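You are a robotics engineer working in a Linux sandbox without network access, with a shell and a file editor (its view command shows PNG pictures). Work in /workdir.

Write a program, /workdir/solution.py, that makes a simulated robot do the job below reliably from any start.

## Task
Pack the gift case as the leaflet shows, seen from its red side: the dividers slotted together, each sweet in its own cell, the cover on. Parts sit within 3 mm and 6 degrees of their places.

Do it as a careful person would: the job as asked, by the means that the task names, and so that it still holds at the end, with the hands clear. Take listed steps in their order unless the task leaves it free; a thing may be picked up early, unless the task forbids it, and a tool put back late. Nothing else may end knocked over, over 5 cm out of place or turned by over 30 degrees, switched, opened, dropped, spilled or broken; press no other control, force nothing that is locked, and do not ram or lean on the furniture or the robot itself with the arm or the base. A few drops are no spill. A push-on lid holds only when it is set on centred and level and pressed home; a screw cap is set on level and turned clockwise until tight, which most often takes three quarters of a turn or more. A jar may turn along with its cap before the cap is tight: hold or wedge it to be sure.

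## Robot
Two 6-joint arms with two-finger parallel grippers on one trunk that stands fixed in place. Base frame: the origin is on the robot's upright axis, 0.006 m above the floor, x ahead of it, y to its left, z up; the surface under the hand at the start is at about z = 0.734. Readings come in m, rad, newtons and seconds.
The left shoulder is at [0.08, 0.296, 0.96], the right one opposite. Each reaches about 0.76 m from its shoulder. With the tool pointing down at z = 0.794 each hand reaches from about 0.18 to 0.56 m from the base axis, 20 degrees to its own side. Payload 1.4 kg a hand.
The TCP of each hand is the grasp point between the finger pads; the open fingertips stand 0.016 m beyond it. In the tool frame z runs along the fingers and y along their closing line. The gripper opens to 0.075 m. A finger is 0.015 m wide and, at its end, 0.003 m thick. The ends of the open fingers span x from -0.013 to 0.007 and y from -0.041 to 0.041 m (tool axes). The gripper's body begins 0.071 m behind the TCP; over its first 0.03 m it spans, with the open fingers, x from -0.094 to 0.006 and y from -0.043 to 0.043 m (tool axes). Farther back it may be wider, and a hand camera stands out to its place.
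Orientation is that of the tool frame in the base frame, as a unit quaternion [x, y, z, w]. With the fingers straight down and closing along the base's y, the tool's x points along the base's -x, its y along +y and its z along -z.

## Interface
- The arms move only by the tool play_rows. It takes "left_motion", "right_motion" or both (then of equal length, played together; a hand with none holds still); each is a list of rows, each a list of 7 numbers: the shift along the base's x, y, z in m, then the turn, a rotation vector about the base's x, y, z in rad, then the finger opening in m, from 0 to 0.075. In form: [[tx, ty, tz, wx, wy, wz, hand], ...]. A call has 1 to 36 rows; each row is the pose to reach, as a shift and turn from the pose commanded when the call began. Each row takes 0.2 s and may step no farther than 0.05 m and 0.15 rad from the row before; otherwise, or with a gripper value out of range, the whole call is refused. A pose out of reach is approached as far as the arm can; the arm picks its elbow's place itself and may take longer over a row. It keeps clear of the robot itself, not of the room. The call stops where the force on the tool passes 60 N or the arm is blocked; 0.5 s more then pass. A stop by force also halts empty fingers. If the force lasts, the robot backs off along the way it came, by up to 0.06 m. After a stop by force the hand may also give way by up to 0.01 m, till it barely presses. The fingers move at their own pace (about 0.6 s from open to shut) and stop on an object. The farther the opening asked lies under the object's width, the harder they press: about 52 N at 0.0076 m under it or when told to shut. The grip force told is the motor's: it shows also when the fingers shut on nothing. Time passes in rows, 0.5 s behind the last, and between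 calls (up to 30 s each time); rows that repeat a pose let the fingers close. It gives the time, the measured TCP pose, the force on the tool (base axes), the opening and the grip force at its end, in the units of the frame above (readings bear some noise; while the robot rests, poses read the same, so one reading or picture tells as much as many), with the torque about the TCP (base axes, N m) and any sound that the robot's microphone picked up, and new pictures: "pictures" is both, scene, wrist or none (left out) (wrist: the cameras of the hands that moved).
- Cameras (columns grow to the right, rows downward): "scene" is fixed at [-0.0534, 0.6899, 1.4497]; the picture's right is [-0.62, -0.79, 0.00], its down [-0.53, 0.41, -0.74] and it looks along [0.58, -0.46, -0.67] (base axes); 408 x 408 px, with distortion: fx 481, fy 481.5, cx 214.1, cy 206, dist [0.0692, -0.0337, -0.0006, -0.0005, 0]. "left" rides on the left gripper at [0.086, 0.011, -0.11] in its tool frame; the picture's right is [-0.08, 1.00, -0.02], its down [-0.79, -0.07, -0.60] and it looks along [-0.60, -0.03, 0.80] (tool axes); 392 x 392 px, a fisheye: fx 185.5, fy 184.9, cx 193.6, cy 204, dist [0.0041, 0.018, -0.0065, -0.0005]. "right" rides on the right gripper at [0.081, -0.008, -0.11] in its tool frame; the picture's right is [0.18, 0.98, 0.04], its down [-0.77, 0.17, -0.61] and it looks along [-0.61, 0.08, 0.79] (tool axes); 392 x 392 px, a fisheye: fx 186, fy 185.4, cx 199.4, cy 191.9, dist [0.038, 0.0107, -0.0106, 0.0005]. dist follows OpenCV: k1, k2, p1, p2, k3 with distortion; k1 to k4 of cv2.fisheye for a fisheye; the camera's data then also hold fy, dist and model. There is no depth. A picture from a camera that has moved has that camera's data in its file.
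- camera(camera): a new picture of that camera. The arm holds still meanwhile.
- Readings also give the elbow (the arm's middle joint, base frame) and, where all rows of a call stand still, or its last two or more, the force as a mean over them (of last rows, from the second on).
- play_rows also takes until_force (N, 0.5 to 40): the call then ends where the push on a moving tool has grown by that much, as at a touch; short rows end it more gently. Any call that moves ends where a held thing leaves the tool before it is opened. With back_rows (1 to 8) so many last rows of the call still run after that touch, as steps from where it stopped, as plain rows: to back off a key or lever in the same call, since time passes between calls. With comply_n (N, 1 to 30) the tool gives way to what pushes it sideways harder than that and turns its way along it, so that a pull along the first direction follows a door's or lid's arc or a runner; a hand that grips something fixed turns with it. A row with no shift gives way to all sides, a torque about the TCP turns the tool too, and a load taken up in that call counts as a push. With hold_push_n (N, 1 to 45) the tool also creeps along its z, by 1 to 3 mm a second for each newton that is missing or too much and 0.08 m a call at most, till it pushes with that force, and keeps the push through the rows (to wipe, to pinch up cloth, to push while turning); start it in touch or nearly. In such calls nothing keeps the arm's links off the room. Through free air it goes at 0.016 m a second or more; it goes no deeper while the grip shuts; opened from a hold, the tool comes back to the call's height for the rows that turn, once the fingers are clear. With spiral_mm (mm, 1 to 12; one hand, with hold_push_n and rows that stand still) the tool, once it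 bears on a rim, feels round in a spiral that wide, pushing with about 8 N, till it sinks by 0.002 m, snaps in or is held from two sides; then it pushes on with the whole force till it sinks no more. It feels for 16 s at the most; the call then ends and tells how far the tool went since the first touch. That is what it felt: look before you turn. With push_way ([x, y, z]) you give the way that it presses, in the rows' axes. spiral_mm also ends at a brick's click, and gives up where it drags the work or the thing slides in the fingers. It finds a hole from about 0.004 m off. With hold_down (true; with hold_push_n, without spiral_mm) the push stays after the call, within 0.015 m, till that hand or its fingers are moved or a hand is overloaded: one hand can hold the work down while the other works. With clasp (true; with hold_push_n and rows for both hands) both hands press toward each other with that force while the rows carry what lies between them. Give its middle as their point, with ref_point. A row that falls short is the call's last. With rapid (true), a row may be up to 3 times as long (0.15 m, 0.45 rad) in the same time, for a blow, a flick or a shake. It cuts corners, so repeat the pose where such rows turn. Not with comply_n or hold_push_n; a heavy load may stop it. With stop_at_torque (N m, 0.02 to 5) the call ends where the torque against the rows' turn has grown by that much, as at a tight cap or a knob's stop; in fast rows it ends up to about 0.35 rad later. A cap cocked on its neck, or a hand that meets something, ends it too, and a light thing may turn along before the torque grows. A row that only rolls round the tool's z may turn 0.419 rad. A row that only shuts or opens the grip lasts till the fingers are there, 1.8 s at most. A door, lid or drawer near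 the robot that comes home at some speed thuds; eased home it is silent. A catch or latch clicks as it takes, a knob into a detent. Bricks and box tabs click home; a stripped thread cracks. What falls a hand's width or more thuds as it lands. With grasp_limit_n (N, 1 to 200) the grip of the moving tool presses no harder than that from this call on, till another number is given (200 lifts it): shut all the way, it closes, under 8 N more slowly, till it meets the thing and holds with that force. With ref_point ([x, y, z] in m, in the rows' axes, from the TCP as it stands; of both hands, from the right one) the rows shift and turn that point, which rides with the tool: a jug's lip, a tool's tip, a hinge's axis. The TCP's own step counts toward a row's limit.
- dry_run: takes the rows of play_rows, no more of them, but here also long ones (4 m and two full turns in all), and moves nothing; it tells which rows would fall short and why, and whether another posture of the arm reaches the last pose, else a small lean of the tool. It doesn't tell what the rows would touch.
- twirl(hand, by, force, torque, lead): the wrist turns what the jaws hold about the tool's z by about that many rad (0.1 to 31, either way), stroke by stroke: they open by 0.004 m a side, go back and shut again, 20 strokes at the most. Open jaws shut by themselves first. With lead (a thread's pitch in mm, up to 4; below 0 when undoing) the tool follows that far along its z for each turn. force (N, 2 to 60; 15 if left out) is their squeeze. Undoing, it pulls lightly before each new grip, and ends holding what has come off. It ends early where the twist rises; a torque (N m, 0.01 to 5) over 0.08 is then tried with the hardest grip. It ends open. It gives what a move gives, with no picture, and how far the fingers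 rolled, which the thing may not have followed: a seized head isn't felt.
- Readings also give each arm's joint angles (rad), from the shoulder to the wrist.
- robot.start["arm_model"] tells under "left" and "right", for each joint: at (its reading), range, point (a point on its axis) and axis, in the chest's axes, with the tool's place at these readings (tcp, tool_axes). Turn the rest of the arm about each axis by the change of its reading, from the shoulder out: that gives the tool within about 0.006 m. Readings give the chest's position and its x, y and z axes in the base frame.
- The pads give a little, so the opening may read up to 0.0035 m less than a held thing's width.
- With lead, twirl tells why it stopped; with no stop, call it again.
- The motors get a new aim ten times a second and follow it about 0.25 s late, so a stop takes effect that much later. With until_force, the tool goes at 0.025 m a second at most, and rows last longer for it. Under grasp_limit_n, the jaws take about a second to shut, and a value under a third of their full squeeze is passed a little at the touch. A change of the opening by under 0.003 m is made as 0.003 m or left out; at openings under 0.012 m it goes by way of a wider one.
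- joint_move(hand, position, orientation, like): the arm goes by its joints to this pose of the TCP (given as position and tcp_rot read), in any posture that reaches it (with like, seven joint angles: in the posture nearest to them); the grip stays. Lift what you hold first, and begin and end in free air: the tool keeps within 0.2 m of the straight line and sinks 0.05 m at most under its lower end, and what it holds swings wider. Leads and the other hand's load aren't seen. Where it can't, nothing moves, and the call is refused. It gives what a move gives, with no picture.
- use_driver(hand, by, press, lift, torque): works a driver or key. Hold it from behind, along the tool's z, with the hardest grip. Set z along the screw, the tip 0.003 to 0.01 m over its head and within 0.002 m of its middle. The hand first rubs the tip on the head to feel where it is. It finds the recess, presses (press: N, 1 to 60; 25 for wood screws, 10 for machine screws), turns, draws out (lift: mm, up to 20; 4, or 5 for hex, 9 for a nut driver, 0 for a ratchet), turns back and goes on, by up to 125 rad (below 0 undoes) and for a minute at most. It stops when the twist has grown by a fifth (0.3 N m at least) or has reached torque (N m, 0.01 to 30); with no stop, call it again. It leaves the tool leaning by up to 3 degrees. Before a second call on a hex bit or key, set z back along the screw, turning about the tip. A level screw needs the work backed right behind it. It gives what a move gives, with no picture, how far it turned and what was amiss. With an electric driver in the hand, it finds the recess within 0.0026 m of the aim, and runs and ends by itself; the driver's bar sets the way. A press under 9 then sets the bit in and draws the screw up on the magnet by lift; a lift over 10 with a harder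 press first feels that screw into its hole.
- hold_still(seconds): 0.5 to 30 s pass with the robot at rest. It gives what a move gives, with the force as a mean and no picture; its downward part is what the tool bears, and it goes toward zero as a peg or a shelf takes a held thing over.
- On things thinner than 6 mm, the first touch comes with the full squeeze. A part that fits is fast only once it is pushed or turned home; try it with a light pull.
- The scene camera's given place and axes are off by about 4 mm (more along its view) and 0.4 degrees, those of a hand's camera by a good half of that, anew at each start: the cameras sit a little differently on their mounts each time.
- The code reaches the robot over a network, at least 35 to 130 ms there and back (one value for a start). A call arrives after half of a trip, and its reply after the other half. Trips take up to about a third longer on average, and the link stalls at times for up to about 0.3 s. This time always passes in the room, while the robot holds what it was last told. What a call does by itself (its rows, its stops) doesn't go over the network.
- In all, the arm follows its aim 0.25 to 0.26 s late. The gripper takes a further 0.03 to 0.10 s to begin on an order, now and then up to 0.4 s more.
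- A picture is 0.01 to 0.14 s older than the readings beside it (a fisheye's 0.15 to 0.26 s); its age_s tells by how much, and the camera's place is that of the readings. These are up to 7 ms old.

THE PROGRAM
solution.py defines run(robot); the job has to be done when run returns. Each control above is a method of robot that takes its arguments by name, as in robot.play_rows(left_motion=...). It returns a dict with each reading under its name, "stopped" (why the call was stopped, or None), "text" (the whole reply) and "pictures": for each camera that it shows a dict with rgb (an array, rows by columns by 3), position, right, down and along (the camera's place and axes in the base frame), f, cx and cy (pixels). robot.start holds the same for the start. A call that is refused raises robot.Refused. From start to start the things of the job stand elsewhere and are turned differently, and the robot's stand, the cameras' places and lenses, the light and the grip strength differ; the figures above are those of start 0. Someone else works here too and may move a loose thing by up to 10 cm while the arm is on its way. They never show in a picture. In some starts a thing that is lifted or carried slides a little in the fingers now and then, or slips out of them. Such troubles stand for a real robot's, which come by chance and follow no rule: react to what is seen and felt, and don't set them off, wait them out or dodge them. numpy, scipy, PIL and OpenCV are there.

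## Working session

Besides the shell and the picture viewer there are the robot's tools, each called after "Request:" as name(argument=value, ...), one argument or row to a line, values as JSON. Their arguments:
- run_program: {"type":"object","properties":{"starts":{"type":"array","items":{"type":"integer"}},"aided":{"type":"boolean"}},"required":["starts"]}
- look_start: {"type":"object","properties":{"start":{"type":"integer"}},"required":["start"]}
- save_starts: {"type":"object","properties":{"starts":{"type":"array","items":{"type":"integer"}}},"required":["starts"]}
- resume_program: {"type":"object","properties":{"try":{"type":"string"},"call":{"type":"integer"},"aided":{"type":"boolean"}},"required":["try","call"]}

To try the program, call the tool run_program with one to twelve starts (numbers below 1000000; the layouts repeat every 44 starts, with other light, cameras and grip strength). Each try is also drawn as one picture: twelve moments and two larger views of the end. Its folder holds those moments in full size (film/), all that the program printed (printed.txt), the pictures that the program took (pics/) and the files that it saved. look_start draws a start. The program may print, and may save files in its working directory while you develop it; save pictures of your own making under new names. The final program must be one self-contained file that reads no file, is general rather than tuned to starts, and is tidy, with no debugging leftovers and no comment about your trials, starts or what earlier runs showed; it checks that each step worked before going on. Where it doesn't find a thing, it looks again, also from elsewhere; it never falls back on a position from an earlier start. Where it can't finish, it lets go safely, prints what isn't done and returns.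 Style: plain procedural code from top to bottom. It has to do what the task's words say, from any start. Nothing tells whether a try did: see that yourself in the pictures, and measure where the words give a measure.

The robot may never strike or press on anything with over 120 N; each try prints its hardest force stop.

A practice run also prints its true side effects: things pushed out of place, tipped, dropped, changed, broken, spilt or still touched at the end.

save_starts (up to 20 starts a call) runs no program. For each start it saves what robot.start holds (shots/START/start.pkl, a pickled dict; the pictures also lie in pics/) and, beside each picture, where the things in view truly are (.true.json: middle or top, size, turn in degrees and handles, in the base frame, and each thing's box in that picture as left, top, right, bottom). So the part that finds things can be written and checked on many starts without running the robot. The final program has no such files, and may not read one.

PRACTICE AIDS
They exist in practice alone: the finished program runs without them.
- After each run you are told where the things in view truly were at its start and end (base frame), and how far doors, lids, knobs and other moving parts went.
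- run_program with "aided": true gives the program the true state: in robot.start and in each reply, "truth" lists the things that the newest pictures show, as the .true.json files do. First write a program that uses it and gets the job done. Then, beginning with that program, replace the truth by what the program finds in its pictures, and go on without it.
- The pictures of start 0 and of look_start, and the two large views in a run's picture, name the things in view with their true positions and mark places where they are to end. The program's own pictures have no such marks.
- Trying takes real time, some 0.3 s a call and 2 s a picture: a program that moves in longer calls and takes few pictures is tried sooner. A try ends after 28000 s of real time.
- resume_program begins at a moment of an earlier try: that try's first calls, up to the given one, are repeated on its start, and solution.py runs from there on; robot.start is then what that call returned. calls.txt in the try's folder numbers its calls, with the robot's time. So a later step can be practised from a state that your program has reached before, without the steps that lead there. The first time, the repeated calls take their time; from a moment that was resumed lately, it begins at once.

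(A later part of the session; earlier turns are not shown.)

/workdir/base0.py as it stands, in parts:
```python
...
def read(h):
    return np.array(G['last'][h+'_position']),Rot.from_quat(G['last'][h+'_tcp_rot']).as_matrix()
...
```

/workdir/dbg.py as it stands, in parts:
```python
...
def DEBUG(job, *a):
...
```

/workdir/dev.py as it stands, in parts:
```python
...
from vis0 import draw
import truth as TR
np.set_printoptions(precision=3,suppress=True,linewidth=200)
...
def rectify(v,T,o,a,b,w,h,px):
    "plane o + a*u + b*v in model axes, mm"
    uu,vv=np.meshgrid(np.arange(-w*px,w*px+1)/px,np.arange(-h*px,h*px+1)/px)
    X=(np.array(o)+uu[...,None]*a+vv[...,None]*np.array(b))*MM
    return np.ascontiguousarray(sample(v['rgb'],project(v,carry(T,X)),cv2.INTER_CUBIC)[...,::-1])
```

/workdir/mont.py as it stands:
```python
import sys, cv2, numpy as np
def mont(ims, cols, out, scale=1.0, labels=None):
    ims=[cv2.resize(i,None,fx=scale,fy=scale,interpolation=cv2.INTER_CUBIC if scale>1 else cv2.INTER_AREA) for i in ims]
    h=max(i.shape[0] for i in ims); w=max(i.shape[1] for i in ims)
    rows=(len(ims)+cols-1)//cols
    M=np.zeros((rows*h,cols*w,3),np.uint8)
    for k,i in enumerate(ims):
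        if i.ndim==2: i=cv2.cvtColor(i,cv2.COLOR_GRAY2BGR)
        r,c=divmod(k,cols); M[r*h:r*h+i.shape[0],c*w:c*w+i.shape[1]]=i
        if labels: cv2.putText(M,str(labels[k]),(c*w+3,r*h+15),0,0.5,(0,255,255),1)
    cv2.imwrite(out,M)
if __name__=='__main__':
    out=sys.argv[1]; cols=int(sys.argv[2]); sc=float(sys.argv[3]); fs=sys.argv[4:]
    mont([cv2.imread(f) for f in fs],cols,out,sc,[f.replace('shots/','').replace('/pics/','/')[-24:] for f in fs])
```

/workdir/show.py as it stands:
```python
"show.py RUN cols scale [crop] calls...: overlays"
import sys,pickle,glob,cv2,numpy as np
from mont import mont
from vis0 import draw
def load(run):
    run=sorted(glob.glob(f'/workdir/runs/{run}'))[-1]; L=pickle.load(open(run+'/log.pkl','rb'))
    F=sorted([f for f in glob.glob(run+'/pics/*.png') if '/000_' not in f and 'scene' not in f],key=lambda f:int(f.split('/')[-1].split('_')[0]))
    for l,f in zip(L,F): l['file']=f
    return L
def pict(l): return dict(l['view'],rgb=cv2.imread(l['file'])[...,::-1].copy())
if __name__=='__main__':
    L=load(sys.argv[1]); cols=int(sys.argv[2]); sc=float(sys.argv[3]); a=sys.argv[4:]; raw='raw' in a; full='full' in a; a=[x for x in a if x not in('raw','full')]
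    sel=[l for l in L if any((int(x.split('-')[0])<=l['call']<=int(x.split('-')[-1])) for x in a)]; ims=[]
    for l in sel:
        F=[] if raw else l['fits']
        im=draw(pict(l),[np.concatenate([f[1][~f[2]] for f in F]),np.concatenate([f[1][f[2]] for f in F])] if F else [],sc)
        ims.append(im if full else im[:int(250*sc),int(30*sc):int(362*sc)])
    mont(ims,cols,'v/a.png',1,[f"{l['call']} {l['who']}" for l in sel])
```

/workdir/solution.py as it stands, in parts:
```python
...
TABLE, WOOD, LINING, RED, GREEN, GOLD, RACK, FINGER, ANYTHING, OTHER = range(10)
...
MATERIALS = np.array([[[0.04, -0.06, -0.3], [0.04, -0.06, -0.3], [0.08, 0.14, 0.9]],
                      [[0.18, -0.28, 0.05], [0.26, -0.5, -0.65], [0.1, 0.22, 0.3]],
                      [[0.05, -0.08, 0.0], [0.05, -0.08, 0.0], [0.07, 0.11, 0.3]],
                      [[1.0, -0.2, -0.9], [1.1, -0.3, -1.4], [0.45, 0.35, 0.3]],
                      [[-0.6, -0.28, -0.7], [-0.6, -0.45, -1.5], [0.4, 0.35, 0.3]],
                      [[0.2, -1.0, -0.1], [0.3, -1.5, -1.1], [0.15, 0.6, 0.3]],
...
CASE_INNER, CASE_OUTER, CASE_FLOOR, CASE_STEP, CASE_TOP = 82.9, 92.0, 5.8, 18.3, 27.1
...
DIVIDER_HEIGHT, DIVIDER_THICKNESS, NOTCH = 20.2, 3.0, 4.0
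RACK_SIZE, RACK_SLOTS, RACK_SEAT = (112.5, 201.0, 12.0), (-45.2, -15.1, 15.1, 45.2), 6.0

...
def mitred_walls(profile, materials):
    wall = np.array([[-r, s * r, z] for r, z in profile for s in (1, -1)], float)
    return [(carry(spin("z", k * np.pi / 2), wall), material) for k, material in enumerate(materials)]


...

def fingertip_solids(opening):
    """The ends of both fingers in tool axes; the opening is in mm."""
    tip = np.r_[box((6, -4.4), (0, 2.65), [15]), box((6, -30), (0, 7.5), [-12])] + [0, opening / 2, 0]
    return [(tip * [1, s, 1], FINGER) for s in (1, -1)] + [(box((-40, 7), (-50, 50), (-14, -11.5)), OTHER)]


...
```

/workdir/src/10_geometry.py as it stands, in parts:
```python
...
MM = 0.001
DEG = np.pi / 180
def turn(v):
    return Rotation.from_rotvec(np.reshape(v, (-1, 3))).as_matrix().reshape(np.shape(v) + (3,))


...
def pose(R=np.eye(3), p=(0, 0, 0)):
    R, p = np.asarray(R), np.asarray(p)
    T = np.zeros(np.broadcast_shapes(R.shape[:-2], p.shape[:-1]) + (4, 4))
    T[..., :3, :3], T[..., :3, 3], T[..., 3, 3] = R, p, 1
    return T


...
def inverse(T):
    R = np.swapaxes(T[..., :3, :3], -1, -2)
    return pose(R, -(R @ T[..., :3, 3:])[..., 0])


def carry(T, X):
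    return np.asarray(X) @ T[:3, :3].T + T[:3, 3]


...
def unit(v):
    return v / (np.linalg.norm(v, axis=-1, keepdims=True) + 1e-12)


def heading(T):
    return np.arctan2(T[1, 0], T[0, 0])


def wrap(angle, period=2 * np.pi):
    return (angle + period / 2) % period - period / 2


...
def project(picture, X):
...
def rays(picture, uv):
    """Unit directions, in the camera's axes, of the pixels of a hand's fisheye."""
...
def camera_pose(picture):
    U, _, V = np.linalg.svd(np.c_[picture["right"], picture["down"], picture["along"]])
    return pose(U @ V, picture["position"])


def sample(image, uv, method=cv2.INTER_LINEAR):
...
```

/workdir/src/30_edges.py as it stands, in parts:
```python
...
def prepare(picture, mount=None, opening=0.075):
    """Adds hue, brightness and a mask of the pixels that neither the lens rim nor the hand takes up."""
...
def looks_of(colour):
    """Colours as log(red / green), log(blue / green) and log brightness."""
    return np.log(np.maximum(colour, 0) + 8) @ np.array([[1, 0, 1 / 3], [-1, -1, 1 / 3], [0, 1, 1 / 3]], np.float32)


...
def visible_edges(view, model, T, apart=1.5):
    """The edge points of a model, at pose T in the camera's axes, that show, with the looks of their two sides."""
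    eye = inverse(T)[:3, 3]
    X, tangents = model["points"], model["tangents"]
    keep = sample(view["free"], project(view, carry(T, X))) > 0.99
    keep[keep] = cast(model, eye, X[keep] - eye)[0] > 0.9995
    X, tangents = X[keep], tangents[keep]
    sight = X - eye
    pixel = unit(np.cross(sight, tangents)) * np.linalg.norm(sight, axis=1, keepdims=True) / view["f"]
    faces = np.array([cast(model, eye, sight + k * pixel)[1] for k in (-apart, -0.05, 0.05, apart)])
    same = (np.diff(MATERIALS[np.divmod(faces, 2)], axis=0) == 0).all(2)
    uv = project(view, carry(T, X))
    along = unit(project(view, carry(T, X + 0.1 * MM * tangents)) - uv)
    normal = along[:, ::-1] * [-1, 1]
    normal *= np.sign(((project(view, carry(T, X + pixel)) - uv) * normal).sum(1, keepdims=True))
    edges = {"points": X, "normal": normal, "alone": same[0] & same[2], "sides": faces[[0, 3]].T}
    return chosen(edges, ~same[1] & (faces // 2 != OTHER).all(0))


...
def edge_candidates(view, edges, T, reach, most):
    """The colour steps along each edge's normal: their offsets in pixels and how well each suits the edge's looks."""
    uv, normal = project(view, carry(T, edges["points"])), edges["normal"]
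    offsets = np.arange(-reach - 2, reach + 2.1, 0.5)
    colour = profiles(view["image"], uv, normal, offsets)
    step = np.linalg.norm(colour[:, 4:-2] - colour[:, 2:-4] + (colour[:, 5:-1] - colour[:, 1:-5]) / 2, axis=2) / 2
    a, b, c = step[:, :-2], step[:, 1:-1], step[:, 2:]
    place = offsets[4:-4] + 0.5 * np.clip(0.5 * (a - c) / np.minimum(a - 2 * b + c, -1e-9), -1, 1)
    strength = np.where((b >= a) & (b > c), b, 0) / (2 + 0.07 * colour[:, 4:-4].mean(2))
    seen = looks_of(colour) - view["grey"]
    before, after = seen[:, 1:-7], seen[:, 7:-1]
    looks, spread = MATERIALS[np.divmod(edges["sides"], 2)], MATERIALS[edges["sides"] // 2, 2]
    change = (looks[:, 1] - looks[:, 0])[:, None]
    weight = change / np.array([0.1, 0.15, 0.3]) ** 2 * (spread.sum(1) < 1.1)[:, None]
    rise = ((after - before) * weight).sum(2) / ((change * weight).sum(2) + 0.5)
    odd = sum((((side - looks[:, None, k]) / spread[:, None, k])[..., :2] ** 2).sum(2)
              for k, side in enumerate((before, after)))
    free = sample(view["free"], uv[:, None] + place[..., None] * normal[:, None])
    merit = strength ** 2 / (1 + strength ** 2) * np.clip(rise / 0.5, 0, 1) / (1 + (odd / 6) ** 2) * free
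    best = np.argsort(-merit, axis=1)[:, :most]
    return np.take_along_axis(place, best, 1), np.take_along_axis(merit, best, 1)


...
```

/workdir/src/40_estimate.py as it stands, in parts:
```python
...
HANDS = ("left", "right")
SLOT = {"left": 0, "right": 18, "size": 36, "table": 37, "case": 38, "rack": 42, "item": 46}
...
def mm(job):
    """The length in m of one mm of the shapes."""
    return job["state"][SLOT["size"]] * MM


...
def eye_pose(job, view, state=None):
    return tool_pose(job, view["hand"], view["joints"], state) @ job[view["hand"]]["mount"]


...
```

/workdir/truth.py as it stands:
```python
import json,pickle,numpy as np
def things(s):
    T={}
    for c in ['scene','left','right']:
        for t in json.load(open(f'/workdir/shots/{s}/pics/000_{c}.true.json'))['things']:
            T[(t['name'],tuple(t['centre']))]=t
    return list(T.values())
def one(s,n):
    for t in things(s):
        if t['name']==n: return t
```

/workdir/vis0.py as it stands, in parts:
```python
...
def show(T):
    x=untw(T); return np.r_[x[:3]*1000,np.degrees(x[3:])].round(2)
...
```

View /workdir/v/a.png

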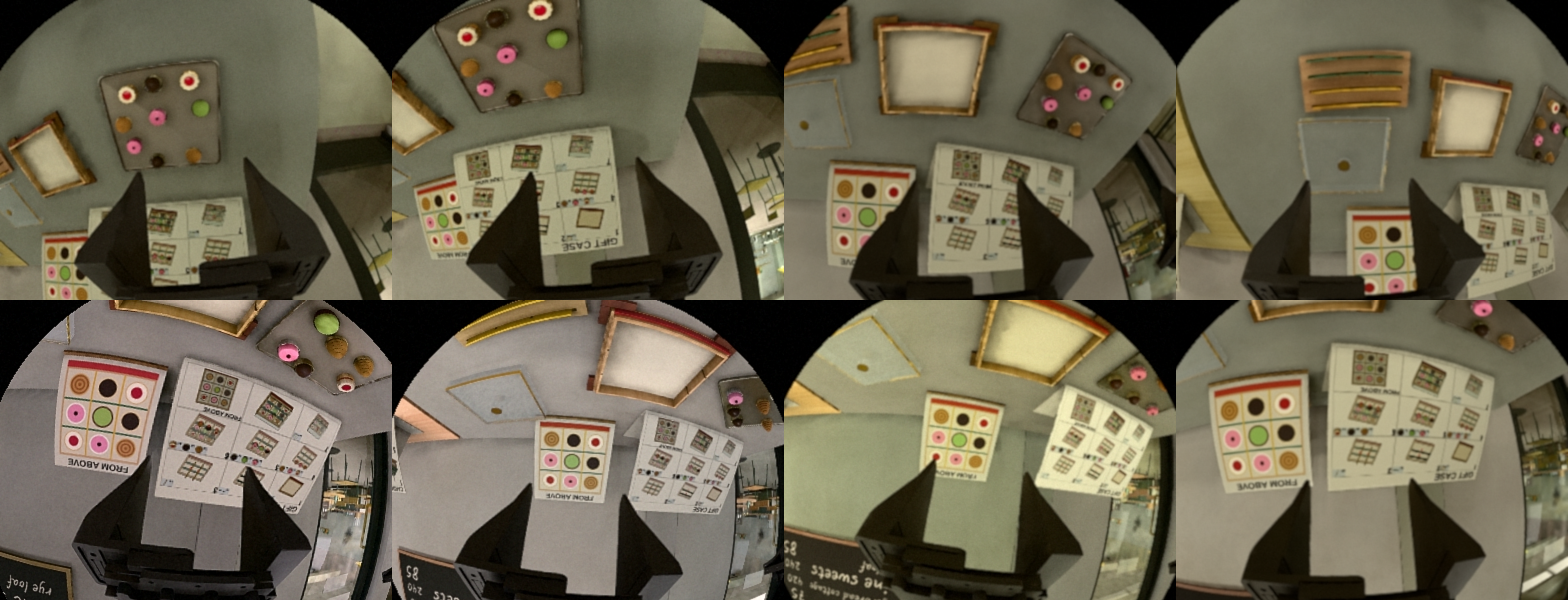

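```bash
cd /workdir && python3 - <<'EOF'
s=open('src/20_models.py').read()
s=s.replace('''def fingertip_solids(''','''def sweet_solids(kind):
    """The part of a sweet that tells its kind, and its cup or base."""
    arc = np.radians([-22, 0, 20, 40, 60, 80])
    cup = ([(14.5, 0), (17, 11)], ANYTHING)
    parts = {BEEHIVE: [([(16.3, 0), (17.2, 7), (14.5, 15), (10, 23), (3.5, 29.5)], BEEHIVE)],
             PUNCH: [([(15.6, 6), (15.6, 22), (13.6, 24)], PUNCH), cup],
             JAM: [([(9.15, 5), (9.15, 21.65)], JAM), ([(16.2, 18.6), (16.2, 21.6)], BISCUIT), ([(16.15, 0), (16.15, 18.6)], OTHER)],
             RUM: [(zip(13.5 * np.cos(arc), 14.7 + 14.4 * np.sin(arc)), RUM), cup],
             MARZIPAN: [(zip(16.2 * np.cos(arc), 15.2 + 12.9 * np.sin(arc)), MARZIPAN), cup]}[kind]
    return [(lathe(profile), material) for profile, material in parts]


def cover_solids():
    """All that shows of the clear cover: the gold seal on its knob and the gold band round its top."""
    band = [(r, z) for r in (CASE_OUTER, CASE_OUTER + 0.4) for z in (COVER_PLATE - 4, COVER_PLATE)]
    return mitred_walls(band, [BAND] * 4) + [(lathe([(KNOB, COVER_TOP - 0.5), (KNOB, COVER_TOP)], 24), SEAL)]


def fingertip_solids(''')
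s=s.replace("RACK_SIZE, RACK_SLOTS","TRAY_FLOOR, SWEET_RADIUS, SWEET_HEIGHT = 4.0, 17.9, 30.0\nCOVER_PLATE, COVER_TOP, KNOB = 28.0, 47.3, 12.5\nRACK_SIZE, RACK_SLOTS")
open('src/20_models.py','w').write(s)
s=open('src/30_edges.py').read()
s=s.replace('''    edges = {"points": X, "normal": normal, "alone": same[0] & same[2], "sides": faces[[0, 3]].T}
''','''    thin = (faces[1:3] // 2 == BAND).any(0) & (faces[[0, 3]] // 2 != BAND).all(0)
    edges = {"points": X, "normal": normal, "thin": thin, "alone": thin | same[0] & same[2], "sides": faces[[0, 3]].T}
''')
a=s.index('    a, b, c = step[:, :-2]'); b=s.index('    looks, spread = MATERIALS[np.divmod')
s=s[:a]+'''    seen, thin = looks_of(colour) - view["grey"], edges["thin"][:, None]
    step = np.where(thin, (seen[:, :-6, 1] + seen[:, 6:, 1]) / 2 - seen[:, 3:-3, 1], step)
    a, b, c = step[:, :-2], step[:, 1:-1], step[:, 2:]
    place = offsets[4:-4] + 0.5 * np.clip(0.5 * (a - c) / np.minimum(a - 2 * b + c, -1e-9), -1, 1)
    strength = np.where((b >= a) & (b > c) & (b > 0), b, 0) / np.where(thin, 0.04, 2 + 0.07 * colour[:, 4:-4].mean(2))
    before, after = seen[:, 1:-7], seen[:, 7:-1]
'''+s[b:]
s=s.replace("* np.clip(rise / 0.5, 0, 1) / (1 + (odd / 6) ** 2) * free","* np.clip(thin + rise / 0.5, 0, 1) / (1 + (odd / 6) ** 2) * free")
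s=s.replace("""The colour steps along each edge's normal: their offsets in pixels and how well each suits the edge's looks.""","""The colour steps (for thin edges, yellow lines) along each normal: their offsets in pixels and how well they suit.""")
open('src/30_edges.py','w').write(s)
EOF
cat > src/60_search.py <<'EOF'
# ---------------------------------------------------------------- finding things by their colours

def likeness(looks, material):
    """Near 1 where the looks are those of the material, in full light or in shade, and near 0 elsewhere."""
    level, upright, spread = MATERIALS[material]
    odd = np.min([(((looks - look) / spread) ** 2).sum(-1) for look in np.linspace(level, upright, 3)], 0)
    return 1 / (1 + (odd / 3) ** 3)


def pattern_of(thing, x, y):
    """How a thing looks from above: a height, and the areas where a material counts for or against it (mm)."""
    r, square = np.hypot(x, y), np.maximum(abs(x), abs(y))
    if thing == "case":
        return 20, [(WOOD, 0.5, (abs(square - 87) < 6) & (x > -75)), (WOOD, -0.5, square < 65),
                    (RED, 0.5, (abs(x + 89) < 6) & (abs(y) < 60)), (RED, -0.5, square < 65)]
    if thing == "rack":
        out = np.maximum(abs(x) - RACK_SIZE[0] / 2, abs(y) - RACK_SIZE[1] / 2)
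        return 12, [(RACK, 0.7, out < 0), (RACK, 0.7, out < -25), (RACK, -1.4, abs(out - 12) < 8)]
    if thing == "cover":
        return COVER_TOP, [(SEAL, 1, r < 9), (SEAL, -1.5, abs(r - 22) < 5), (GOLD, -1.5, abs(r - 45) < 20)]
    if thing == JAM:
        return 21, [(JAM, 0.8, r < 7), (BISCUIT, 0.25, abs(r - 13.5) < 2), (JAM, -2, abs(r - 18) < 4)]
    inner = 11 if thing == RUM else 13.5
    return 21 if thing == PUNCH else 16, [(thing, 1, r < inner), (thing, -1.5, abs(r - inner - 10) < 3)]


def search(job, views, thing, centre=(0.48, 0), reach=(0.36, 0.66), most=1):
    """The likeliest places of a thing within reach of a point, as rows of score, x, y and heading."""
    large = thing in ("case", "rack")
    pixel, half = (4, 36) if large else (2, 33)
    u, v = np.mgrid[-half:half + 1, -half:half + 1] * pixel
    height, areas = pattern_of(thing, u, v)
    counts = (np.ones(2) * reach / mm(job) / pixel).astype(int) + half
    x, y = np.mgrid[-counts[0]:counts[0] + 1, -counts[1]:counts[1] + 1] * pixel * mm(job) + np.reshape(centre[:2], (2, 1, 1))
    points = np.stack([x, y, np.full(x.shape, job["state"][SLOT["table"]] + (height + TRAY_FLOOR) * mm(job))], -1)
    maps, total = {material: 0 for material, _, _ in areas}, 1e-9
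    for view in views:
        eye = eye_pose(job, view)
        uv, steep = project(view, carry(inverse(eye), points)), unit(eye[:3, 3] - points)[..., 2]
        weight, looks = sample(view["free"], uv) * (steep > 0.45) * steep ** 8, sample(view["looks"], uv)
        maps, total = {material: maps[material] + weight * likeness(looks, material) for material in maps}, total + weight
    yaws, scores = np.arange(-180, 180, 5) * DEG if large else [0.0], []
    for yaw in yaws:
        areas = pattern_of(thing, u * np.cos(yaw) + v * np.sin(yaw), v * np.cos(yaw) - u * np.sin(yaw))[1]
        scores.append(sum(cv2.filter2D(maps[material] / total, -1, worth * area / area.sum()) for material, worth, area in areas))
    score, places = np.full(x.shape, -1.0), []
    score[half:-half, half:-half] = np.max(scores, 0)[half:-half, half:-half]
    score[np.min([np.linalg.norm((points - job[hand]["links"]["root"])[..., :2], axis=2) for hand in HANDS], 0) > 0.78] = -1
    for _ in range(most):
        i, j = np.unravel_index(score.argmax(), score.shape)
        places.append([score[i, j], x[i, j], y[i, j], yaws[np.argmax([s[i, j] for s in scores])]])
        score[np.hypot(x - x[i, j], y - y[i, j]) < 0.03] = -1
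    return np.array(places)


ICONS = {BEEHIVE: [0.33, -0.6, -0.5], PUNCH: [0.4, 0.22, -0.2], JAM: [1.2, 0.25, -1.0], RUM: [0.15, 0.0, -1.6], MARZIPAN: [-0.25, -0.45, -0.35]}


def read_card(view):
    """The kinds on the packing card, by rows from its red side and from left to right; None if they can't be told.

    Each long red patch is tried as the level strip at the foot of the grid, with the card leaning back by any angle.
    """
    count, labels = cv2.connectedComponents(((view["looks"][..., 0] > 0.6) * view["free"]).astype(np.uint8))
    eye, random, best, order = camera_pose(view)[:3, :3], np.random.default_rng(0), 0.35, None
    ring = np.exp(np.arange(8) * np.pi / 4 * 1j)
    cells = (np.arange(-1, 2) + 1j * (np.arange(3)[:, None] + 0.7))[..., None] / 3
    for label in range(1, count):
        sights = rays(view, np.argwhere(labels == label)[:, ::-1]) @ eye.T
        if len(sights) < 60 or sights[:, 2].max() > -0.1:
            continue
        strip = sights / -sights[:, 2:]
        along = np.linalg.svd(strip - strip.mean(0), full_matrices=False)[2][0]
        along *= np.sign(np.cross(along, strip.mean(0))[2])
        ends = np.percentile((strip - strip.mean(0)) @ along, [1, 99])
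        middle, length = strip.mean(0) + ends.mean() * along, ends[1] - ends[0]
        tilts = turn(random.normal(0, 0.07, (1500, 3)) - random.uniform(0, 1.5, (1500, 1)) * along)
        axes = np.stack([tilts @ along, tilts[..., 2]], 1) * length * random.normal(1, 0.03, (1500, 1, 1))

        def looks_at(spots):
            points = middle + np.einsum("rcsk,nkj->nrcsj", np.stack([spots.real, spots.imag], -1), axes)
            return sample(view["looks"] * view["free"][..., None], project(view, points @ eye))

        paper = np.median(looks_at(cells + 0.16 * ring[1::2]), (1, 2, 3), keepdims=True)
        fits = []
        for kind, icon in ICONS.items():
            odd = (looks_at(cells + (0.03 if kind == JAM else 0.07) * ring) - paper - icon) / MATERIALS[kind, 2]
            fits.append(np.mean(1 / (1 + ((odd ** 2).sum(-1) / 4) ** 3), -1))
        ranked = np.sort(fits, 0)
        sureness = (ranked[-1] - ranked[-2]).min((1, 2))
        if sureness.max() > best:
            best, order = sureness.max(), np.array(list(ICONS))[np.argmax(fits, 0)[sureness.argmax()]]
    DEBUG(None, "card", best, None if order is None else order.ravel())
    return order


EOF
sed -i 's/^import truth as TR/import truth as TR\ndef DEBUG(job,*a):\n    if isinstance(a[0],str): print(*a)/' dev.py
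cat > t1.py <<'EOF'
from dev import *
import show
KN={'beehive sweet':BEEHIVE,'punch cake':PUNCH,'jam biscuit':JAM,'rum ball':RUM,'marzipan dome':MARZIPAN,'clear cover':'cover','gift case':'case','divider rack':'rack'}
for s in (24,7,36,20):
    L=show.load(f'012_start{s}'); V=[prepare(show.pict(l),l['job'][l['view']['hand']]['mount']) for l in L[:7]]
    t=time.time(); read_card(V[3]); print(time.time()-t)
    for n,k in KN.items():
        job=L[0 if k=='case' else 13]['job']; t=time.time(); P=search(job,V,k,most=3); T=np.array([t['centre'][:2] for t in TR.things(s) if t['name']==n])
        print(s,n[:9],[(float(p[0].round(2)),int(1000*np.linalg.norm(T-p[1:3],axis=1).min())) for p in P],np.degrees(P[0,3]).round(),round(time.time()-t,1))
EOF
python3 t1.py
```

```text
card 0.5842647302214387 [12 13 10 13 14 11 10 11 12]
0.37377023696899414
24 beehive s [(0.77, 9), (0.73, 8), (0.25, 234)] 0.0 0.5
24 punch cak [(0.87, 4), (0.74, 6), (0.17, 136)] 0.0 0.5
24 jam biscu [(0.72, 4), (0.6, 5), (0.48, 562)] 0.0 0.7
24 rum ball [(0.75, 5), (0.64, 4), (0.26, 83)] 0.0 0.5
24 marzipan  [(0.89, 2), (0.13, 266), (0.11, 516)] 0.0 0.5
24 clear cov [(0.44, 7), (0.38, 339), (0.03, 329)] 0.0 0.7
24 gift case [(0.5, 6), (0.28, 214), (0.28, 231)] -5.0 1.9
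24 divider r [(0.89, 6), (0.73, 38), (0.66, 27)] -10.0 1.5
card 0.35 None
0.22526049613952637
7 beehive s [(0.84, 8), (0.83, 8), (0.33, 370)] 0.0 0.5
7 punch cak [(0.93, 4), (0.86, 5), (0.12, 51)] 0.0 0.5
7 jam biscu [(0.77, 5), (0.73, 5), (0.26, 276)] 0.0 0.7
7 rum ball [(0.6, 5), (0.55, 5), (0.42, 864)] 0.0 0.5
7 marzipan  [(0.87, 7), (0.1, 293), (0.06, 603)] 0.0 0.4
7 clear cov [(0.51, 11), (0.0, 691), (0.0, 657)] 0.0 0.6
7 gift case [(0.44, 24), (0.35, 216), (0.28, 294)] 0.0 1.9
7 divider r [(0.57, 502), (0.56, 1), (0.49, 520)] -105.0 1.3
card 0.35 None
0.10816717147827148
36 beehive s [(0.71, 5), (0.55, 4), (0.34, 924)] 0.0 0.6
36 punch cak [(0.79, 3), (0.69, 2), (0.07, 159)] 0.0 0.6
36 jam biscu [(0.4, 1), (0.35, 2), (0.25, 1028)] 0.0 0.8
36 rum ball [(0.48, 3), (0.37, 3), (0.18, 161)] 0.0 0.6
36 marzipan  [(0.92, 2), (0.12, 316), (0.11, 571)] 0.0 0.6
36 clear cov [(0.56, 22), (0.27, 448), (0.17, 192)] 0.0 0.8
36 gift case [(0.32, 258), (0.24, 172), (0.23, 277)] 175.0 1.9
36 divider r [(0.72, 508), (0.72, 533), (0.64, 12)] -95.0 1.4
card 0.36225669569199803 [12 13 10 13 14 11 10 11 12]
0.22126340866088867
20 beehive s [(0.72, 2), (0.7, 1), (0.31, 179)] 0.0 0.6
20 punch cak [(0.6, 0), (0.59, 1), (0.19, 66)] 0.0 0.6
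20 jam biscu [(0.59, 3), (0.58, 1), (0.4, 552)] 0.0 0.8
20 rum ball [(0.59, 4), (0.59, 1), (0.19, 489)] 0.0 0.6
20 marzipan  [(0.94, 2), (0.16, 308), (0.06, 374)] 0.0 0.5
20 clear cov [(0.64, 9), (0.26, 358), (0.2, 339)] 0.0 0.8
20 gift case [(0.24, 214), (0.22, 180), (0.21, 12)] 175.0 1.7
20 divider r [(0.87, 4), (0.67, 30), (0.59, 36)] -180.0 1.3
```

```bash
cd /workdir && cat > t2.py <<'EOF'
from dev import *
import show
ims=[]
for s in (24,7,36,20):
    L=show.load(f'012_start{s}'); V=[prepare(show.pict(l),l['job'][l['view']['hand']]['mount']) for l in L[:7]]
    print(s,[v['grey'].round(2).tolist() for v in V])
    v=V[3]; P={24:[(80,83),(110,89),(141,94),(76,113),(103,118),(100,64),(92,101)],7:[(160,137),(181,140),(203,142),(159,159),(180,162),(180,126),(169,150)],36:[(155,115),(177,118),(199,120),(154,137),(175,140),(178,103),(166,128)],20:[(53,109),(83,104),(114,101),(56,138),(86,135),(80,85),(68,121)]}[s]
    x=sample(v['looks'],np.array(P,float)); print((x-x[-1]).round(2).tolist(),x[-1].round(2))
    for k in (2,3):
        lk=V[k]['looks']; w=lk[...,0]-lk[...,1]; ims.append((np.clip(np.dstack([w/0.8,w/0.8,w/0.8+3*np.clip(lk[...,0]+0.3*lk[...,1]-0.3,0,1)]),0,1)*255*V[k]['free'][...,None]).astype(np.uint8)[:240])
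mont(ims,4,'v/a.png',1,['']*8)
EOF
python3 t2.py | sed -E 's/([0-9]\.[0-9][0-9])[0-9]+/\1/g'
```

```text
24 [[0.01, -0.10, 4.71], [0.01, -0.11, 4.65], [0.07, -0.02, 4.86], [0.07, -0.03, 4.86], [0.07, -0.02, 4.86], [0.07, -0.03, 4.86], [0.01, -0.11, 4.71]]
[[0.40, -0.25, -0.25], [0.25, 0.25, -1.14], [0.72, 0.46, -0.15], [0.92, 0.72, -1.01], [-0.20, -0.28, 0.10], [1.0, 0.41, -0.46], [0.0, 0.0, 0.0]] [ 0.03 -0.29 -0.11]
7 [[0.00, -0.03, 4.98], [0.00, -0.05, 4.92], [0.05, -0.05, 4.90], [0.05, -0.05, 5.03], [0.05, -0.05, 5.07], [0.05, -0.05, 4.98], [0.01, -0.03, 4.96]]
[[0.20, -0.18, -0.20], [0.14, 0.25, -1.13], [1.14, 0.12, -0.80], [0.46, 0.40, -0.37], [-0.23, -0.14, 0.01], [0.74, -0.05, -0.61], [0.0, 0.0, 0.0]] [ 0.02 -0.3  -0.08]
36 [[0.01, -0.18, 4.96], [0.02, -0.18, 5.01], [0.01, -0.25, 4.92], [0.01, -0.25, 5.0], [0.01, -0.23, 4.94], [0.01, -0.25, 4.98], [0.02, -0.18, 5.01]]
[[0.23, -0.38, -0.31], [0.21, -0.00, -1.28], [0.51, 0.17, -0.33], [0.49, 0.37, -0.34], [-0.25, -0.25, -0.05], [0.52, 0.07, -0.40], [0.0, 0.0, 0.0]] [ 0.03 -0.27  0.02]
20 [[0.0, -0.20, 4.67], [0.00, -0.21, 4.73], [0.02, -0.20, 4.67], [0.03, -0.18, 4.92], [0.01, -0.18, 4.73], [0.03, -0.18, 4.82], [0.00, -0.21, 4.76]]
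[[0.27, -0.52, -0.46], [0.27, -0.05, -1.44], [0.14, 0.21, 0.15], [0.61, 0.40, -0.62], [-0.27, -0.34, -0.15], [0.81, -0.07, -0.72], [0.0, 0.0, 0.0]] [ 0.03 -0.23  0.07]
```

View /workdir/v/a.png

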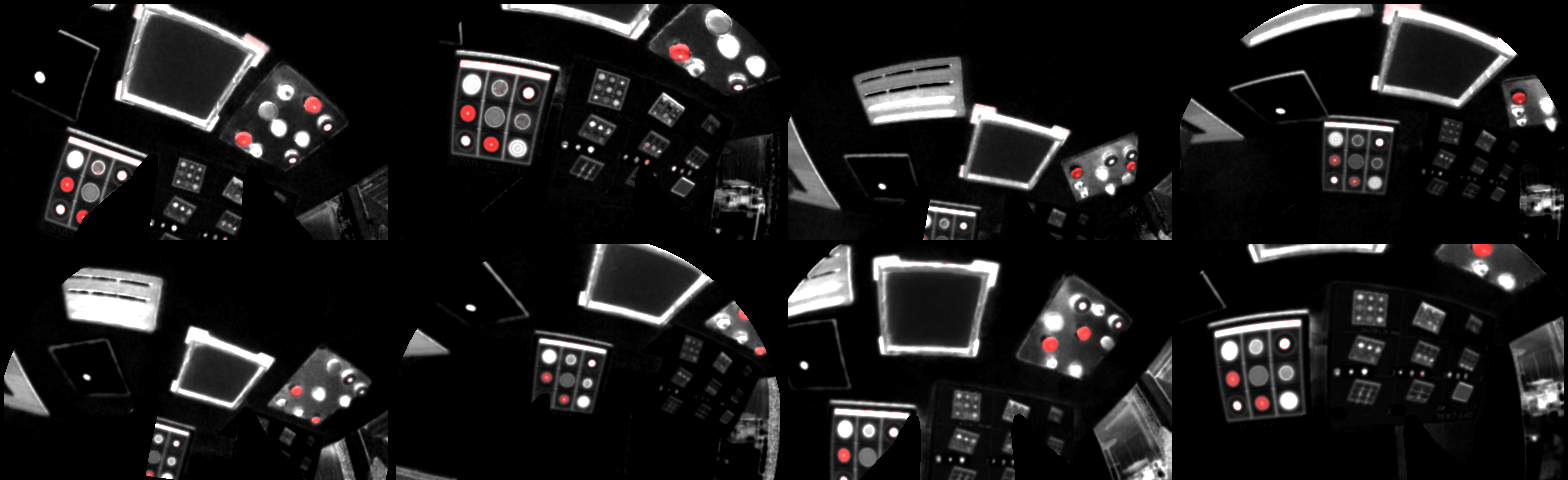

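```bash
cd /workdir && cat > src/60_search.py <<'EOF'
# ---------------------------------------------------------------- finding things by their colours

def resemblance(looks, look, spread):
    return 1 / (1 + ((((looks - look) / spread) ** 2).sum(-1) / 4) ** 3)


def likeness(looks, trait):
    """Near 1 where the looks have this trait, or are those of this material, and near 0 elsewhere."""
    warm = np.clip((looks[..., 0] - looks[..., 1] - 0.2) / 0.25, 0, 1)
    if trait in ("warm", "plain"):
        return warm if trait == "warm" else 1 - warm
    if trait == "red":
        return np.clip((looks[..., 0] + 0.3 * np.minimum(looks[..., 1], 0) - 0.25) / 0.3, 0, 1)
    if trait == "yellow":
        return np.clip(-looks[..., 1] / 0.3, -0.3, 1)
    return resemblance(looks, MATERIALS[trait, 0], MATERIALS[trait, 2])


def pattern_of(thing, x, y):
    """How a thing looks from above (mm): a height, and the areas where a trait counts for or against it."""
    r, square = np.hypot(x, y), np.maximum(abs(x), abs(y))
    if thing == "case":
        return 18, [("warm", 0.8, abs(square - 88) < 6), ("warm", -0.5, square < 65), ("warm", -0.5, abs(square - 115) < 6),
                    ("red", 0.4, (abs(x + 92) < 9) & (abs(y) < 60))]
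    if thing == "rack":
        out = np.maximum(abs(x) - RACK_SIZE[0] / 2, abs(y) - RACK_SIZE[1] / 2)
        return 12, [("warm", 0.5, out < 0), ("plain", -0.5, out < -15), ("plain", 0.5, abs(out - 14) < 8)]
    if thing == "cover":
        return COVER_TOP, [(SEAL, 1, r < 9), ("warm", -1, abs(r - 24) < 5), ("warm", -2, abs(r - 50) < 15)]
    if thing == "band":
        return COVER_PLATE - 1, [("yellow", 3, abs(square - 92) < 4), ("yellow", -3, abs(abs(square - 92) - 7) < 3)]
    if thing == JAM:
        return 25, [(JAM, 0.9, r < 7), (BISCUIT, 0.25, abs(r - 13.5) < 2), (JAM, -3, abs(r - 18) < 4)]
    inner = 11 if thing == RUM else 13.5
    return 25 if thing == PUNCH else 20, [(thing, 1, r < inner), (thing, -1.5, abs(r - inner - 10) < 3)]


def search(job, views, thing, centre=(0.48, 0), reach=(0.36, 0.66), most=1):
    """The likeliest places of a thing within reach of a point, as rows of score, x, y and heading."""
    pixel, half, yaws = {"case": (4, 43, range(-180, 180, 5)), "rack": (4, 37, range(-90, 90, 4)),
                         "band": (2, 72, range(-45, 45, 2))}.get(thing, (2, 33, [0]))
    u, v = np.mgrid[-half:half + 1, -half:half + 1] * pixel
    height, areas = pattern_of(thing, u, v)
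    counts = (np.ones(2) * reach / mm(job) / pixel).astype(int) + half
    x, y = np.mgrid[-counts[0]:counts[0] + 1, -counts[1]:counts[1] + 1] * pixel * mm(job) + np.reshape(centre[:2], (2, 1, 1))
    points = np.stack([x, y, np.full(x.shape, job["state"][SLOT["table"]] + height * mm(job))], -1)
    maps, total = {trait: 0 for trait, _, _ in areas}, 1e-12
    for view in views:
        eye = eye_pose(job, view)
        uv, steep = project(view, carry(inverse(eye), points)), unit(eye[:3, 3] - points)[..., 2]
        weight, looks = sample(view["free"], uv) * (steep > 0.3) * steep ** 12, sample(view["looks"], uv)
        maps, total = {trait: maps[trait] + weight * likeness(looks, trait) for trait in maps}, total + weight
    scores = []
    for yaw in np.radians(yaws):
        areas = pattern_of(thing, u * np.cos(yaw) + v * np.sin(yaw), v * np.cos(yaw) - u * np.sin(yaw))[1]
        scores.append(sum(cv2.filter2D(maps[trait] / total, -1, worth * area / area.sum()) for trait, worth, area in areas))
    score, places = np.full(x.shape, -1.0), []
    score[half:-half, half:-half] = np.max(scores, 0)[half:-half, half:-half]
    score[np.min([np.linalg.norm((points - job[hand]["links"]["root"])[..., :2], axis=2) for hand in HANDS], 0) > 0.78] = -1
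    for _ in range(most):
        i, j = np.unravel_index(score.argmax(), score.shape)
        places.append([score[i, j], x[i, j], y[i, j], yaws[np.argmax([s[i, j] for s in scores])] * DEG])
        score[np.hypot(x - x[i, j], y - y[i, j]) < 0.0005 * pixel * half] = -1
    return np.array(places)


# Looks of the packing card's symbols against their background: near the middle and near the edge.
SYMBOLS = {BEEHIVE: ([0.28, -0.4, -0.33], [0.28, -0.4, -0.33]), PUNCH: ([0.5, 0.42, -0.25], [0.5, 0.42, -0.1]),
           JAM: ([1.2, 0.2, -0.7], [0.1, 0.2, 0.15]), RUM: ([0.2, 0.1, -1.25], [0.2, 0.1, -1.25]),
           MARZIPAN: ([-0.24, -0.25, 0.0], [-0.24, -0.25, 0.0])}


def read_grid(view, middle, axes):
    """How well each kind suits each cell, for grids over this strip with these level and upward axes."""
    ring = np.exp(np.arange(8) * np.pi / 4 * 1j)
    spots = (np.arange(-1, 2) + 1j * (np.arange(3)[:, None] + 0.75))[..., None] / 3 + np.r_[0.03 * ring, 0.085 * ring, 0.175 * ring[1::2]]
    points = middle + np.einsum("rcsk,nkj->nrcsj", np.stack([spots.real, spots.imag], -1), axes)
    uv = project(view, points @ camera_pose(view)[:3, :3])
    looks = sample(view["looks"], uv)
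    looks = (looks - np.median(looks[..., 16:, :], (1, 2, 3), keepdims=True))[..., :16, :]
    symbols = [np.repeat(symbol, 8, 0) for symbol in SYMBOLS.values()]
    fits = [resemblance(looks, symbol, [0.08, 0.2, 0.2] + abs(symbol) * [0.3, 0.3, 0.15]) for symbol in symbols]
    return np.mean(fits * sample(view["free"], uv)[..., :16], -1)


def read_card(view):
    """The kinds on the packing card, by rows from its red side and from left to right; None if they can't be told.

    Each long red patch is tried as the level strip at the foot of the grid, with the card leaning back by any angle.
    """
    count, labels = cv2.connectedComponents(((likeness(view["looks"], "red") > 0.6) * view["free"]).astype(np.uint8))
    random, best, order = np.random.default_rng(0), 0.3, None
    for label in range(1, count):
        sights = rays(view, np.argwhere(labels == label)[:, ::-1]) @ camera_pose(view)[:3, :3].T
        if len(sights) < 60 or sights[:, 2].max() > -0.1:
            continue
        strip = sights / -sights[:, 2:]
        along = np.linalg.svd(strip - strip.mean(0), full_matrices=False)[2][0]
        along *= np.sign(np.cross(along, strip.mean(0))[2])
        ends = np.percentile((strip - strip.mean(0)) @ along, [0.5, 99.5])
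        guesses = np.c_[-np.linspace(0, 1.5, 16)[:, None] * along, np.ones((16, 2))]
        for spread in (0.08, 0.04, 0.02):
            guesses = random.normal(random.choice(guesses, 500), spread * np.array([1, 1, 1, 0.5, 0.5]))
            tilts = turn(guesses[:, :3])
            axes = np.stack([tilts @ along, tilts[..., 2]], 1) * (ends[1] - ends[0]) * guesses[:, 3:, None]
            fits = read_grid(view, strip.mean(0) + ends.mean() * along, axes)
            ranks = np.argsort(-fits.max(0).sum((1, 2)))
            guesses, fits = guesses[ranks[:5]], fits[:, ranks[0]]
        sureness = np.diff(np.sort(fits, 0), axis=0)[-1].min()
        if sureness > best:
            best, order = sureness, np.array(list(SYMBOLS))[fits.argmax(0)]
    DEBUG(None, "card", best, None if order is None else order.ravel())
    return order


EOF
sed -i "s/    for n,k in KN.items():/    for v in (V[1],V[2],V[5],V[6]): read_card(v)\n    for n,k in KN.items():/; s/P=search(job,V,k,most=3)/P=search(job,V[-1:] if k=='case' else V,k,most=3)/" t1.py; cat >> t1.py <<'EOF'
        if k=='cover': B=search(job,V,'band',P[0,1:3],0.03); print('   band',B[0,0].round(2),(B[0,1:3]-T[0])*1000,wrap(np.degrees(B[0,3])-TR.one(s,n)['yaw'],90))
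EOF
python3 t1.py
```

```text
card 0.45232160701485247 [12 13 10 13 14 11 10 11 12]
0.43308329582214355
card 0.3 None
card 0.3 None
card 0.40818551168207606 [14 14 14 11 11 11 14 14 14]
card 0.3381035939343534 [12 12 12 14 12 12 14 14 14]
24 beehive s [(0.76, 9), (0.72, 8), (0.3, 234)] 0.0 0.4
24 punch cak [(0.82, 4), (0.7, 6), (0.24, 136)] 0.0 0.3
24 jam biscu [(0.77, 4), (0.64, 5), (0.46, 562)] 0.0 0.4
24 rum ball [(0.78, 5), (0.66, 4), (0.35, 83)] 0.0 0.3
24 marzipan  [(0.84, 3), (0.17, 264), (0.15, 516)] 0.0 0.3
24 clear cov [(0.81, 7), (0.4, 366), (0.35, 440)] 0.0 0.3
   band 0.43 [-6.124 -5.875] -1.0
24 gift case [(0.69, 7), (0.38, 421), (0.34, 303)] -5.0 1.8
24 divider r [(0.79, 7), (0.53, 70), (0.47, 454)] -6.0 0.9
card 0.45049810952939817 [12 13 10 13 14 11 10 11 12]
0.158189058303833
card 0.3 None
card 0.3 None
card 0.3 None
card 0.3 None
7 beehive s [(0.81, 10), (0.81, 8), (0.34, 371)] 0.0 0.3
7 punch cak [(0.89, 4), (0.84, 6), (0.17, 50)] 0.0 0.3
7 jam biscu [(0.81, 5), (0.78, 5), (0.23, 917)] 0.0 0.4
7 rum ball [(0.55, 5), (0.52, 5), (0.44, 918)] 0.0 0.3
7 marzipan  [(0.78, 7), (0.19, 291), (0.09, 588)] 0.0 0.4
7 clear cov [(0.91, 5), (0.53, 570), (0.44, 603)] 0.0 0.4
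   band 0.44 [-7.677  2.944] -1.0
7 gift case [(0.87, 23), (0.54, 247), (0.45, 190)] 5.0 2.1
7 divider r [(0.82, 3), (0.55, 77), (0.52, 432)] 14.0 0.8
card 0.3 None
0.07288241386413574
card 0.3 None
card 0.3 None
card 0.3 None
card 0.3 None
36 beehive s [(0.65, 7), (0.51, 6), (0.41, 924)] 0.0 0.4
36 punch cak [(0.79, 5), (0.64, 2), (0.13, 158)] 0.0 0.4
36 jam biscu [(0.49, 1), (0.4, 2), (0.24, 284)] 0.0 0.5
36 rum ball [(0.51, 3), (0.34, 3), (0.23, 168)] 0.0 0.4
36 marzipan  [(0.89, 3), (0.21, 314), (0.16, 560)] 0.0 0.4
36 clear cov [(0.93, 18), (0.3, 622), (0.28, 501)] 0.0 0.4
   band 0.42 [-17.042  -5.96 ] -1.0
36 gift case [(0.99, 15), (0.45, 166), (0.36, 103)] -5.0 1.9
36 divider r [(0.94, 9), (0.69, 405), (0.69, 521)] -2.0 0.9
card 0.3062244734923347 [12 13 10 13 14 11 10 11 12]
0.3358175754547119
card 0.3 None
card 0.3 None
card 0.4231435822775997 [11 11 11 14 14 14 14 14 14]
card 0.3 None
20 beehive s [(0.64, 4), (0.64, 1), (0.42, 500)] 0.0 0.5
20 punch cak [(0.56, 2), (0.54, 2), (0.21, 66)] 0.0 0.4
20 jam biscu [(0.67, 3), (0.66, 1), (0.31, 547)] 0.0 0.5
20 rum ball [(0.62, 3), (0.61, 0), (0.24, 474)] 0.0 0.4
20 marzipan  [(0.92, 2), (0.2, 308), (0.11, 374)] 0.0 0.4
20 clear cov [(0.97, 5), (0.39, 361), (0.33, 630)] 0.0 0.4
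   band 0.41 [-5.245  2.539] -1.0
20 gift case [(0.65, 15), (0.31, 404), (0.29, 160)] 5.0 1.8
20 divider r [(0.97, 6), (0.7, 970), (0.59, 83)] 2.0 0.9
```

```bash
cd /workdir && cat > t2.py <<'EOF'
from dev import *
import show,dev
ims=[]; rg=read_grid; last=[]
def spy(view,m,axes):
    f=rg(view,m,axes); sc=f.max(0).sum((1,2)); last.append((sc.max(),m,axes[sc.argmax()],f[:,sc.argmax()])); return f
dev.read_grid=spy
for s in (24,7,36,20):
    L=show.load(f'011_start{s}'); l=L[3]; v=prepare(show.pict(l),l['job']['right']['mount']); last.clear(); read_card(v)
    sc,m,ax,f=max(last,key=lambda x:x[0]); print(f.max(0).ravel().round(2),np.sort(f,0)[-2].ravel().round(2))
    ims.append(rectify(v,inverse(pose(camera_pose(v)[:3,:3])),(m+0.5*ax[1])/MM,ax[0]/MM/300,-ax[1]/MM/300,180,180,1))
    for i in range(3):
        for j in range(3): cv2.circle(ims[-1],(80+100*i,255-100*j),25,(255,0,0))
    for n,k in (('beehive sweet',BEEHIVE),('rum ball',RUM),('punch cake',PUNCH)):
        A=[]
        for l in L[:2]+L[-8:-2]:
            a=l['job'][l['view']['hand']]; v=prepare(show.pict(l),a['mount'],a['width']); job=L[-3]['job']
            for t in TR.things(s):
                if t['name']!=n: continue
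                p=search(job,[v],k,t['centre'],0.015)[0]
                if p[0]<0.15: continue
                uv=project(v,carry(inverse(eye_pose(job,v)),lathe([(4,20),(8,20)])*MM+[p[1],p[2],job['state'][SLOT['table']]])); A.append(np.median(sample(v['looks'],uv),0))
        print(s,n,len(A),np.min(A,0).round(2),np.median(A,0).round(2),np.max(A,0).round(2))
mont(ims,4,'v/a.png',1,['']*8)
EOF
python3 t2.py
```

```text
card 0.44998807341258074 [12 13 10 13 14 11 10 11 12]
[0.63 0.92 0.97 0.97 0.53 0.99 0.98 0.87 0.77] [0.18 0.03 0.09 0.02 0.08 0.27 0.13 0.32 0.18]
24 beehive sweet 16 [ 0.24 -0.94 -0.64] [ 0.27 -0.8  -0.49] [ 0.28 -0.64 -0.29]
24 rum ball 13 [ 0.33 -0.47 -1.47] [ 0.4  -0.34 -1.34] [ 0.43 -0.21 -1.08]
24 punch cake 14 [ 0.46  0.14 -0.07] [0.55 0.21 0.25] [0.58 0.24 0.38]
card 0.4574953515746586 [12 13 10 13 14 11 10 11 12]
[0.86 0.95 0.99 0.96 0.78 0.97 0.99 0.96 0.93] [0.18 0.03 0.1  0.04 0.1  0.5  0.13 0.5  0.18]
7 beehive sweet 16 [ 0.33 -0.77 -0.79] [ 0.34 -0.63 -0.53] [ 0.38 -0.55 -0.35]
7 rum ball 15 [ 0.13 -0.54 -1.64] [ 0.32 -0.35 -1.4 ] [ 0.36 -0.26 -1.29]
7 punch cake 14 [0.35 0.19 0.02] [0.42 0.26 0.18] [0.44 0.28 0.22]
card 0.3 None
[0.78 0.74 0.97 0.71 0.68 0.97 0.97 0.96 0.24] [0.24 0.1  0.04 0.14 0.08 0.44 0.05 0.52 0.09]
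36 beehive sweet 14 [ 0.41 -1.18 -0.66] [ 0.43 -0.98 -0.45] [ 0.44 -0.81 -0.37]
36 rum ball 13 [ 0.2  -0.72 -1.31] [ 0.39 -0.53 -1.19] [ 0.44 -0.28 -1.05]
36 punch cake 13 [ 0.52  0.21 -0.11] [0.59 0.26 0.05] [0.63 0.3  0.19]
card 0.3795582691981539 [12 13 10 13 14 11 10 11 12]
[0.77 0.5  0.79 0.78 0.5  0.99 0.98 0.99 0.84] [0.16 0.12 0.03 0.07 0.06 0.31 0.05 0.35 0.2 ]
20 beehive sweet 15 [ 0.36 -0.92 -0.57] [ 0.39 -0.79 -0.37] [ 0.4  -0.7  -0.21]
20 rum ball 13 [ 0.15 -0.7  -1.44] [ 0.38 -0.57 -1.26] [ 0.42 -0.44 -0.98]
20 punch cake 15 [0.56 0.39 0.11] [0.67 0.41 0.28] [0.69 0.43 0.39]
```

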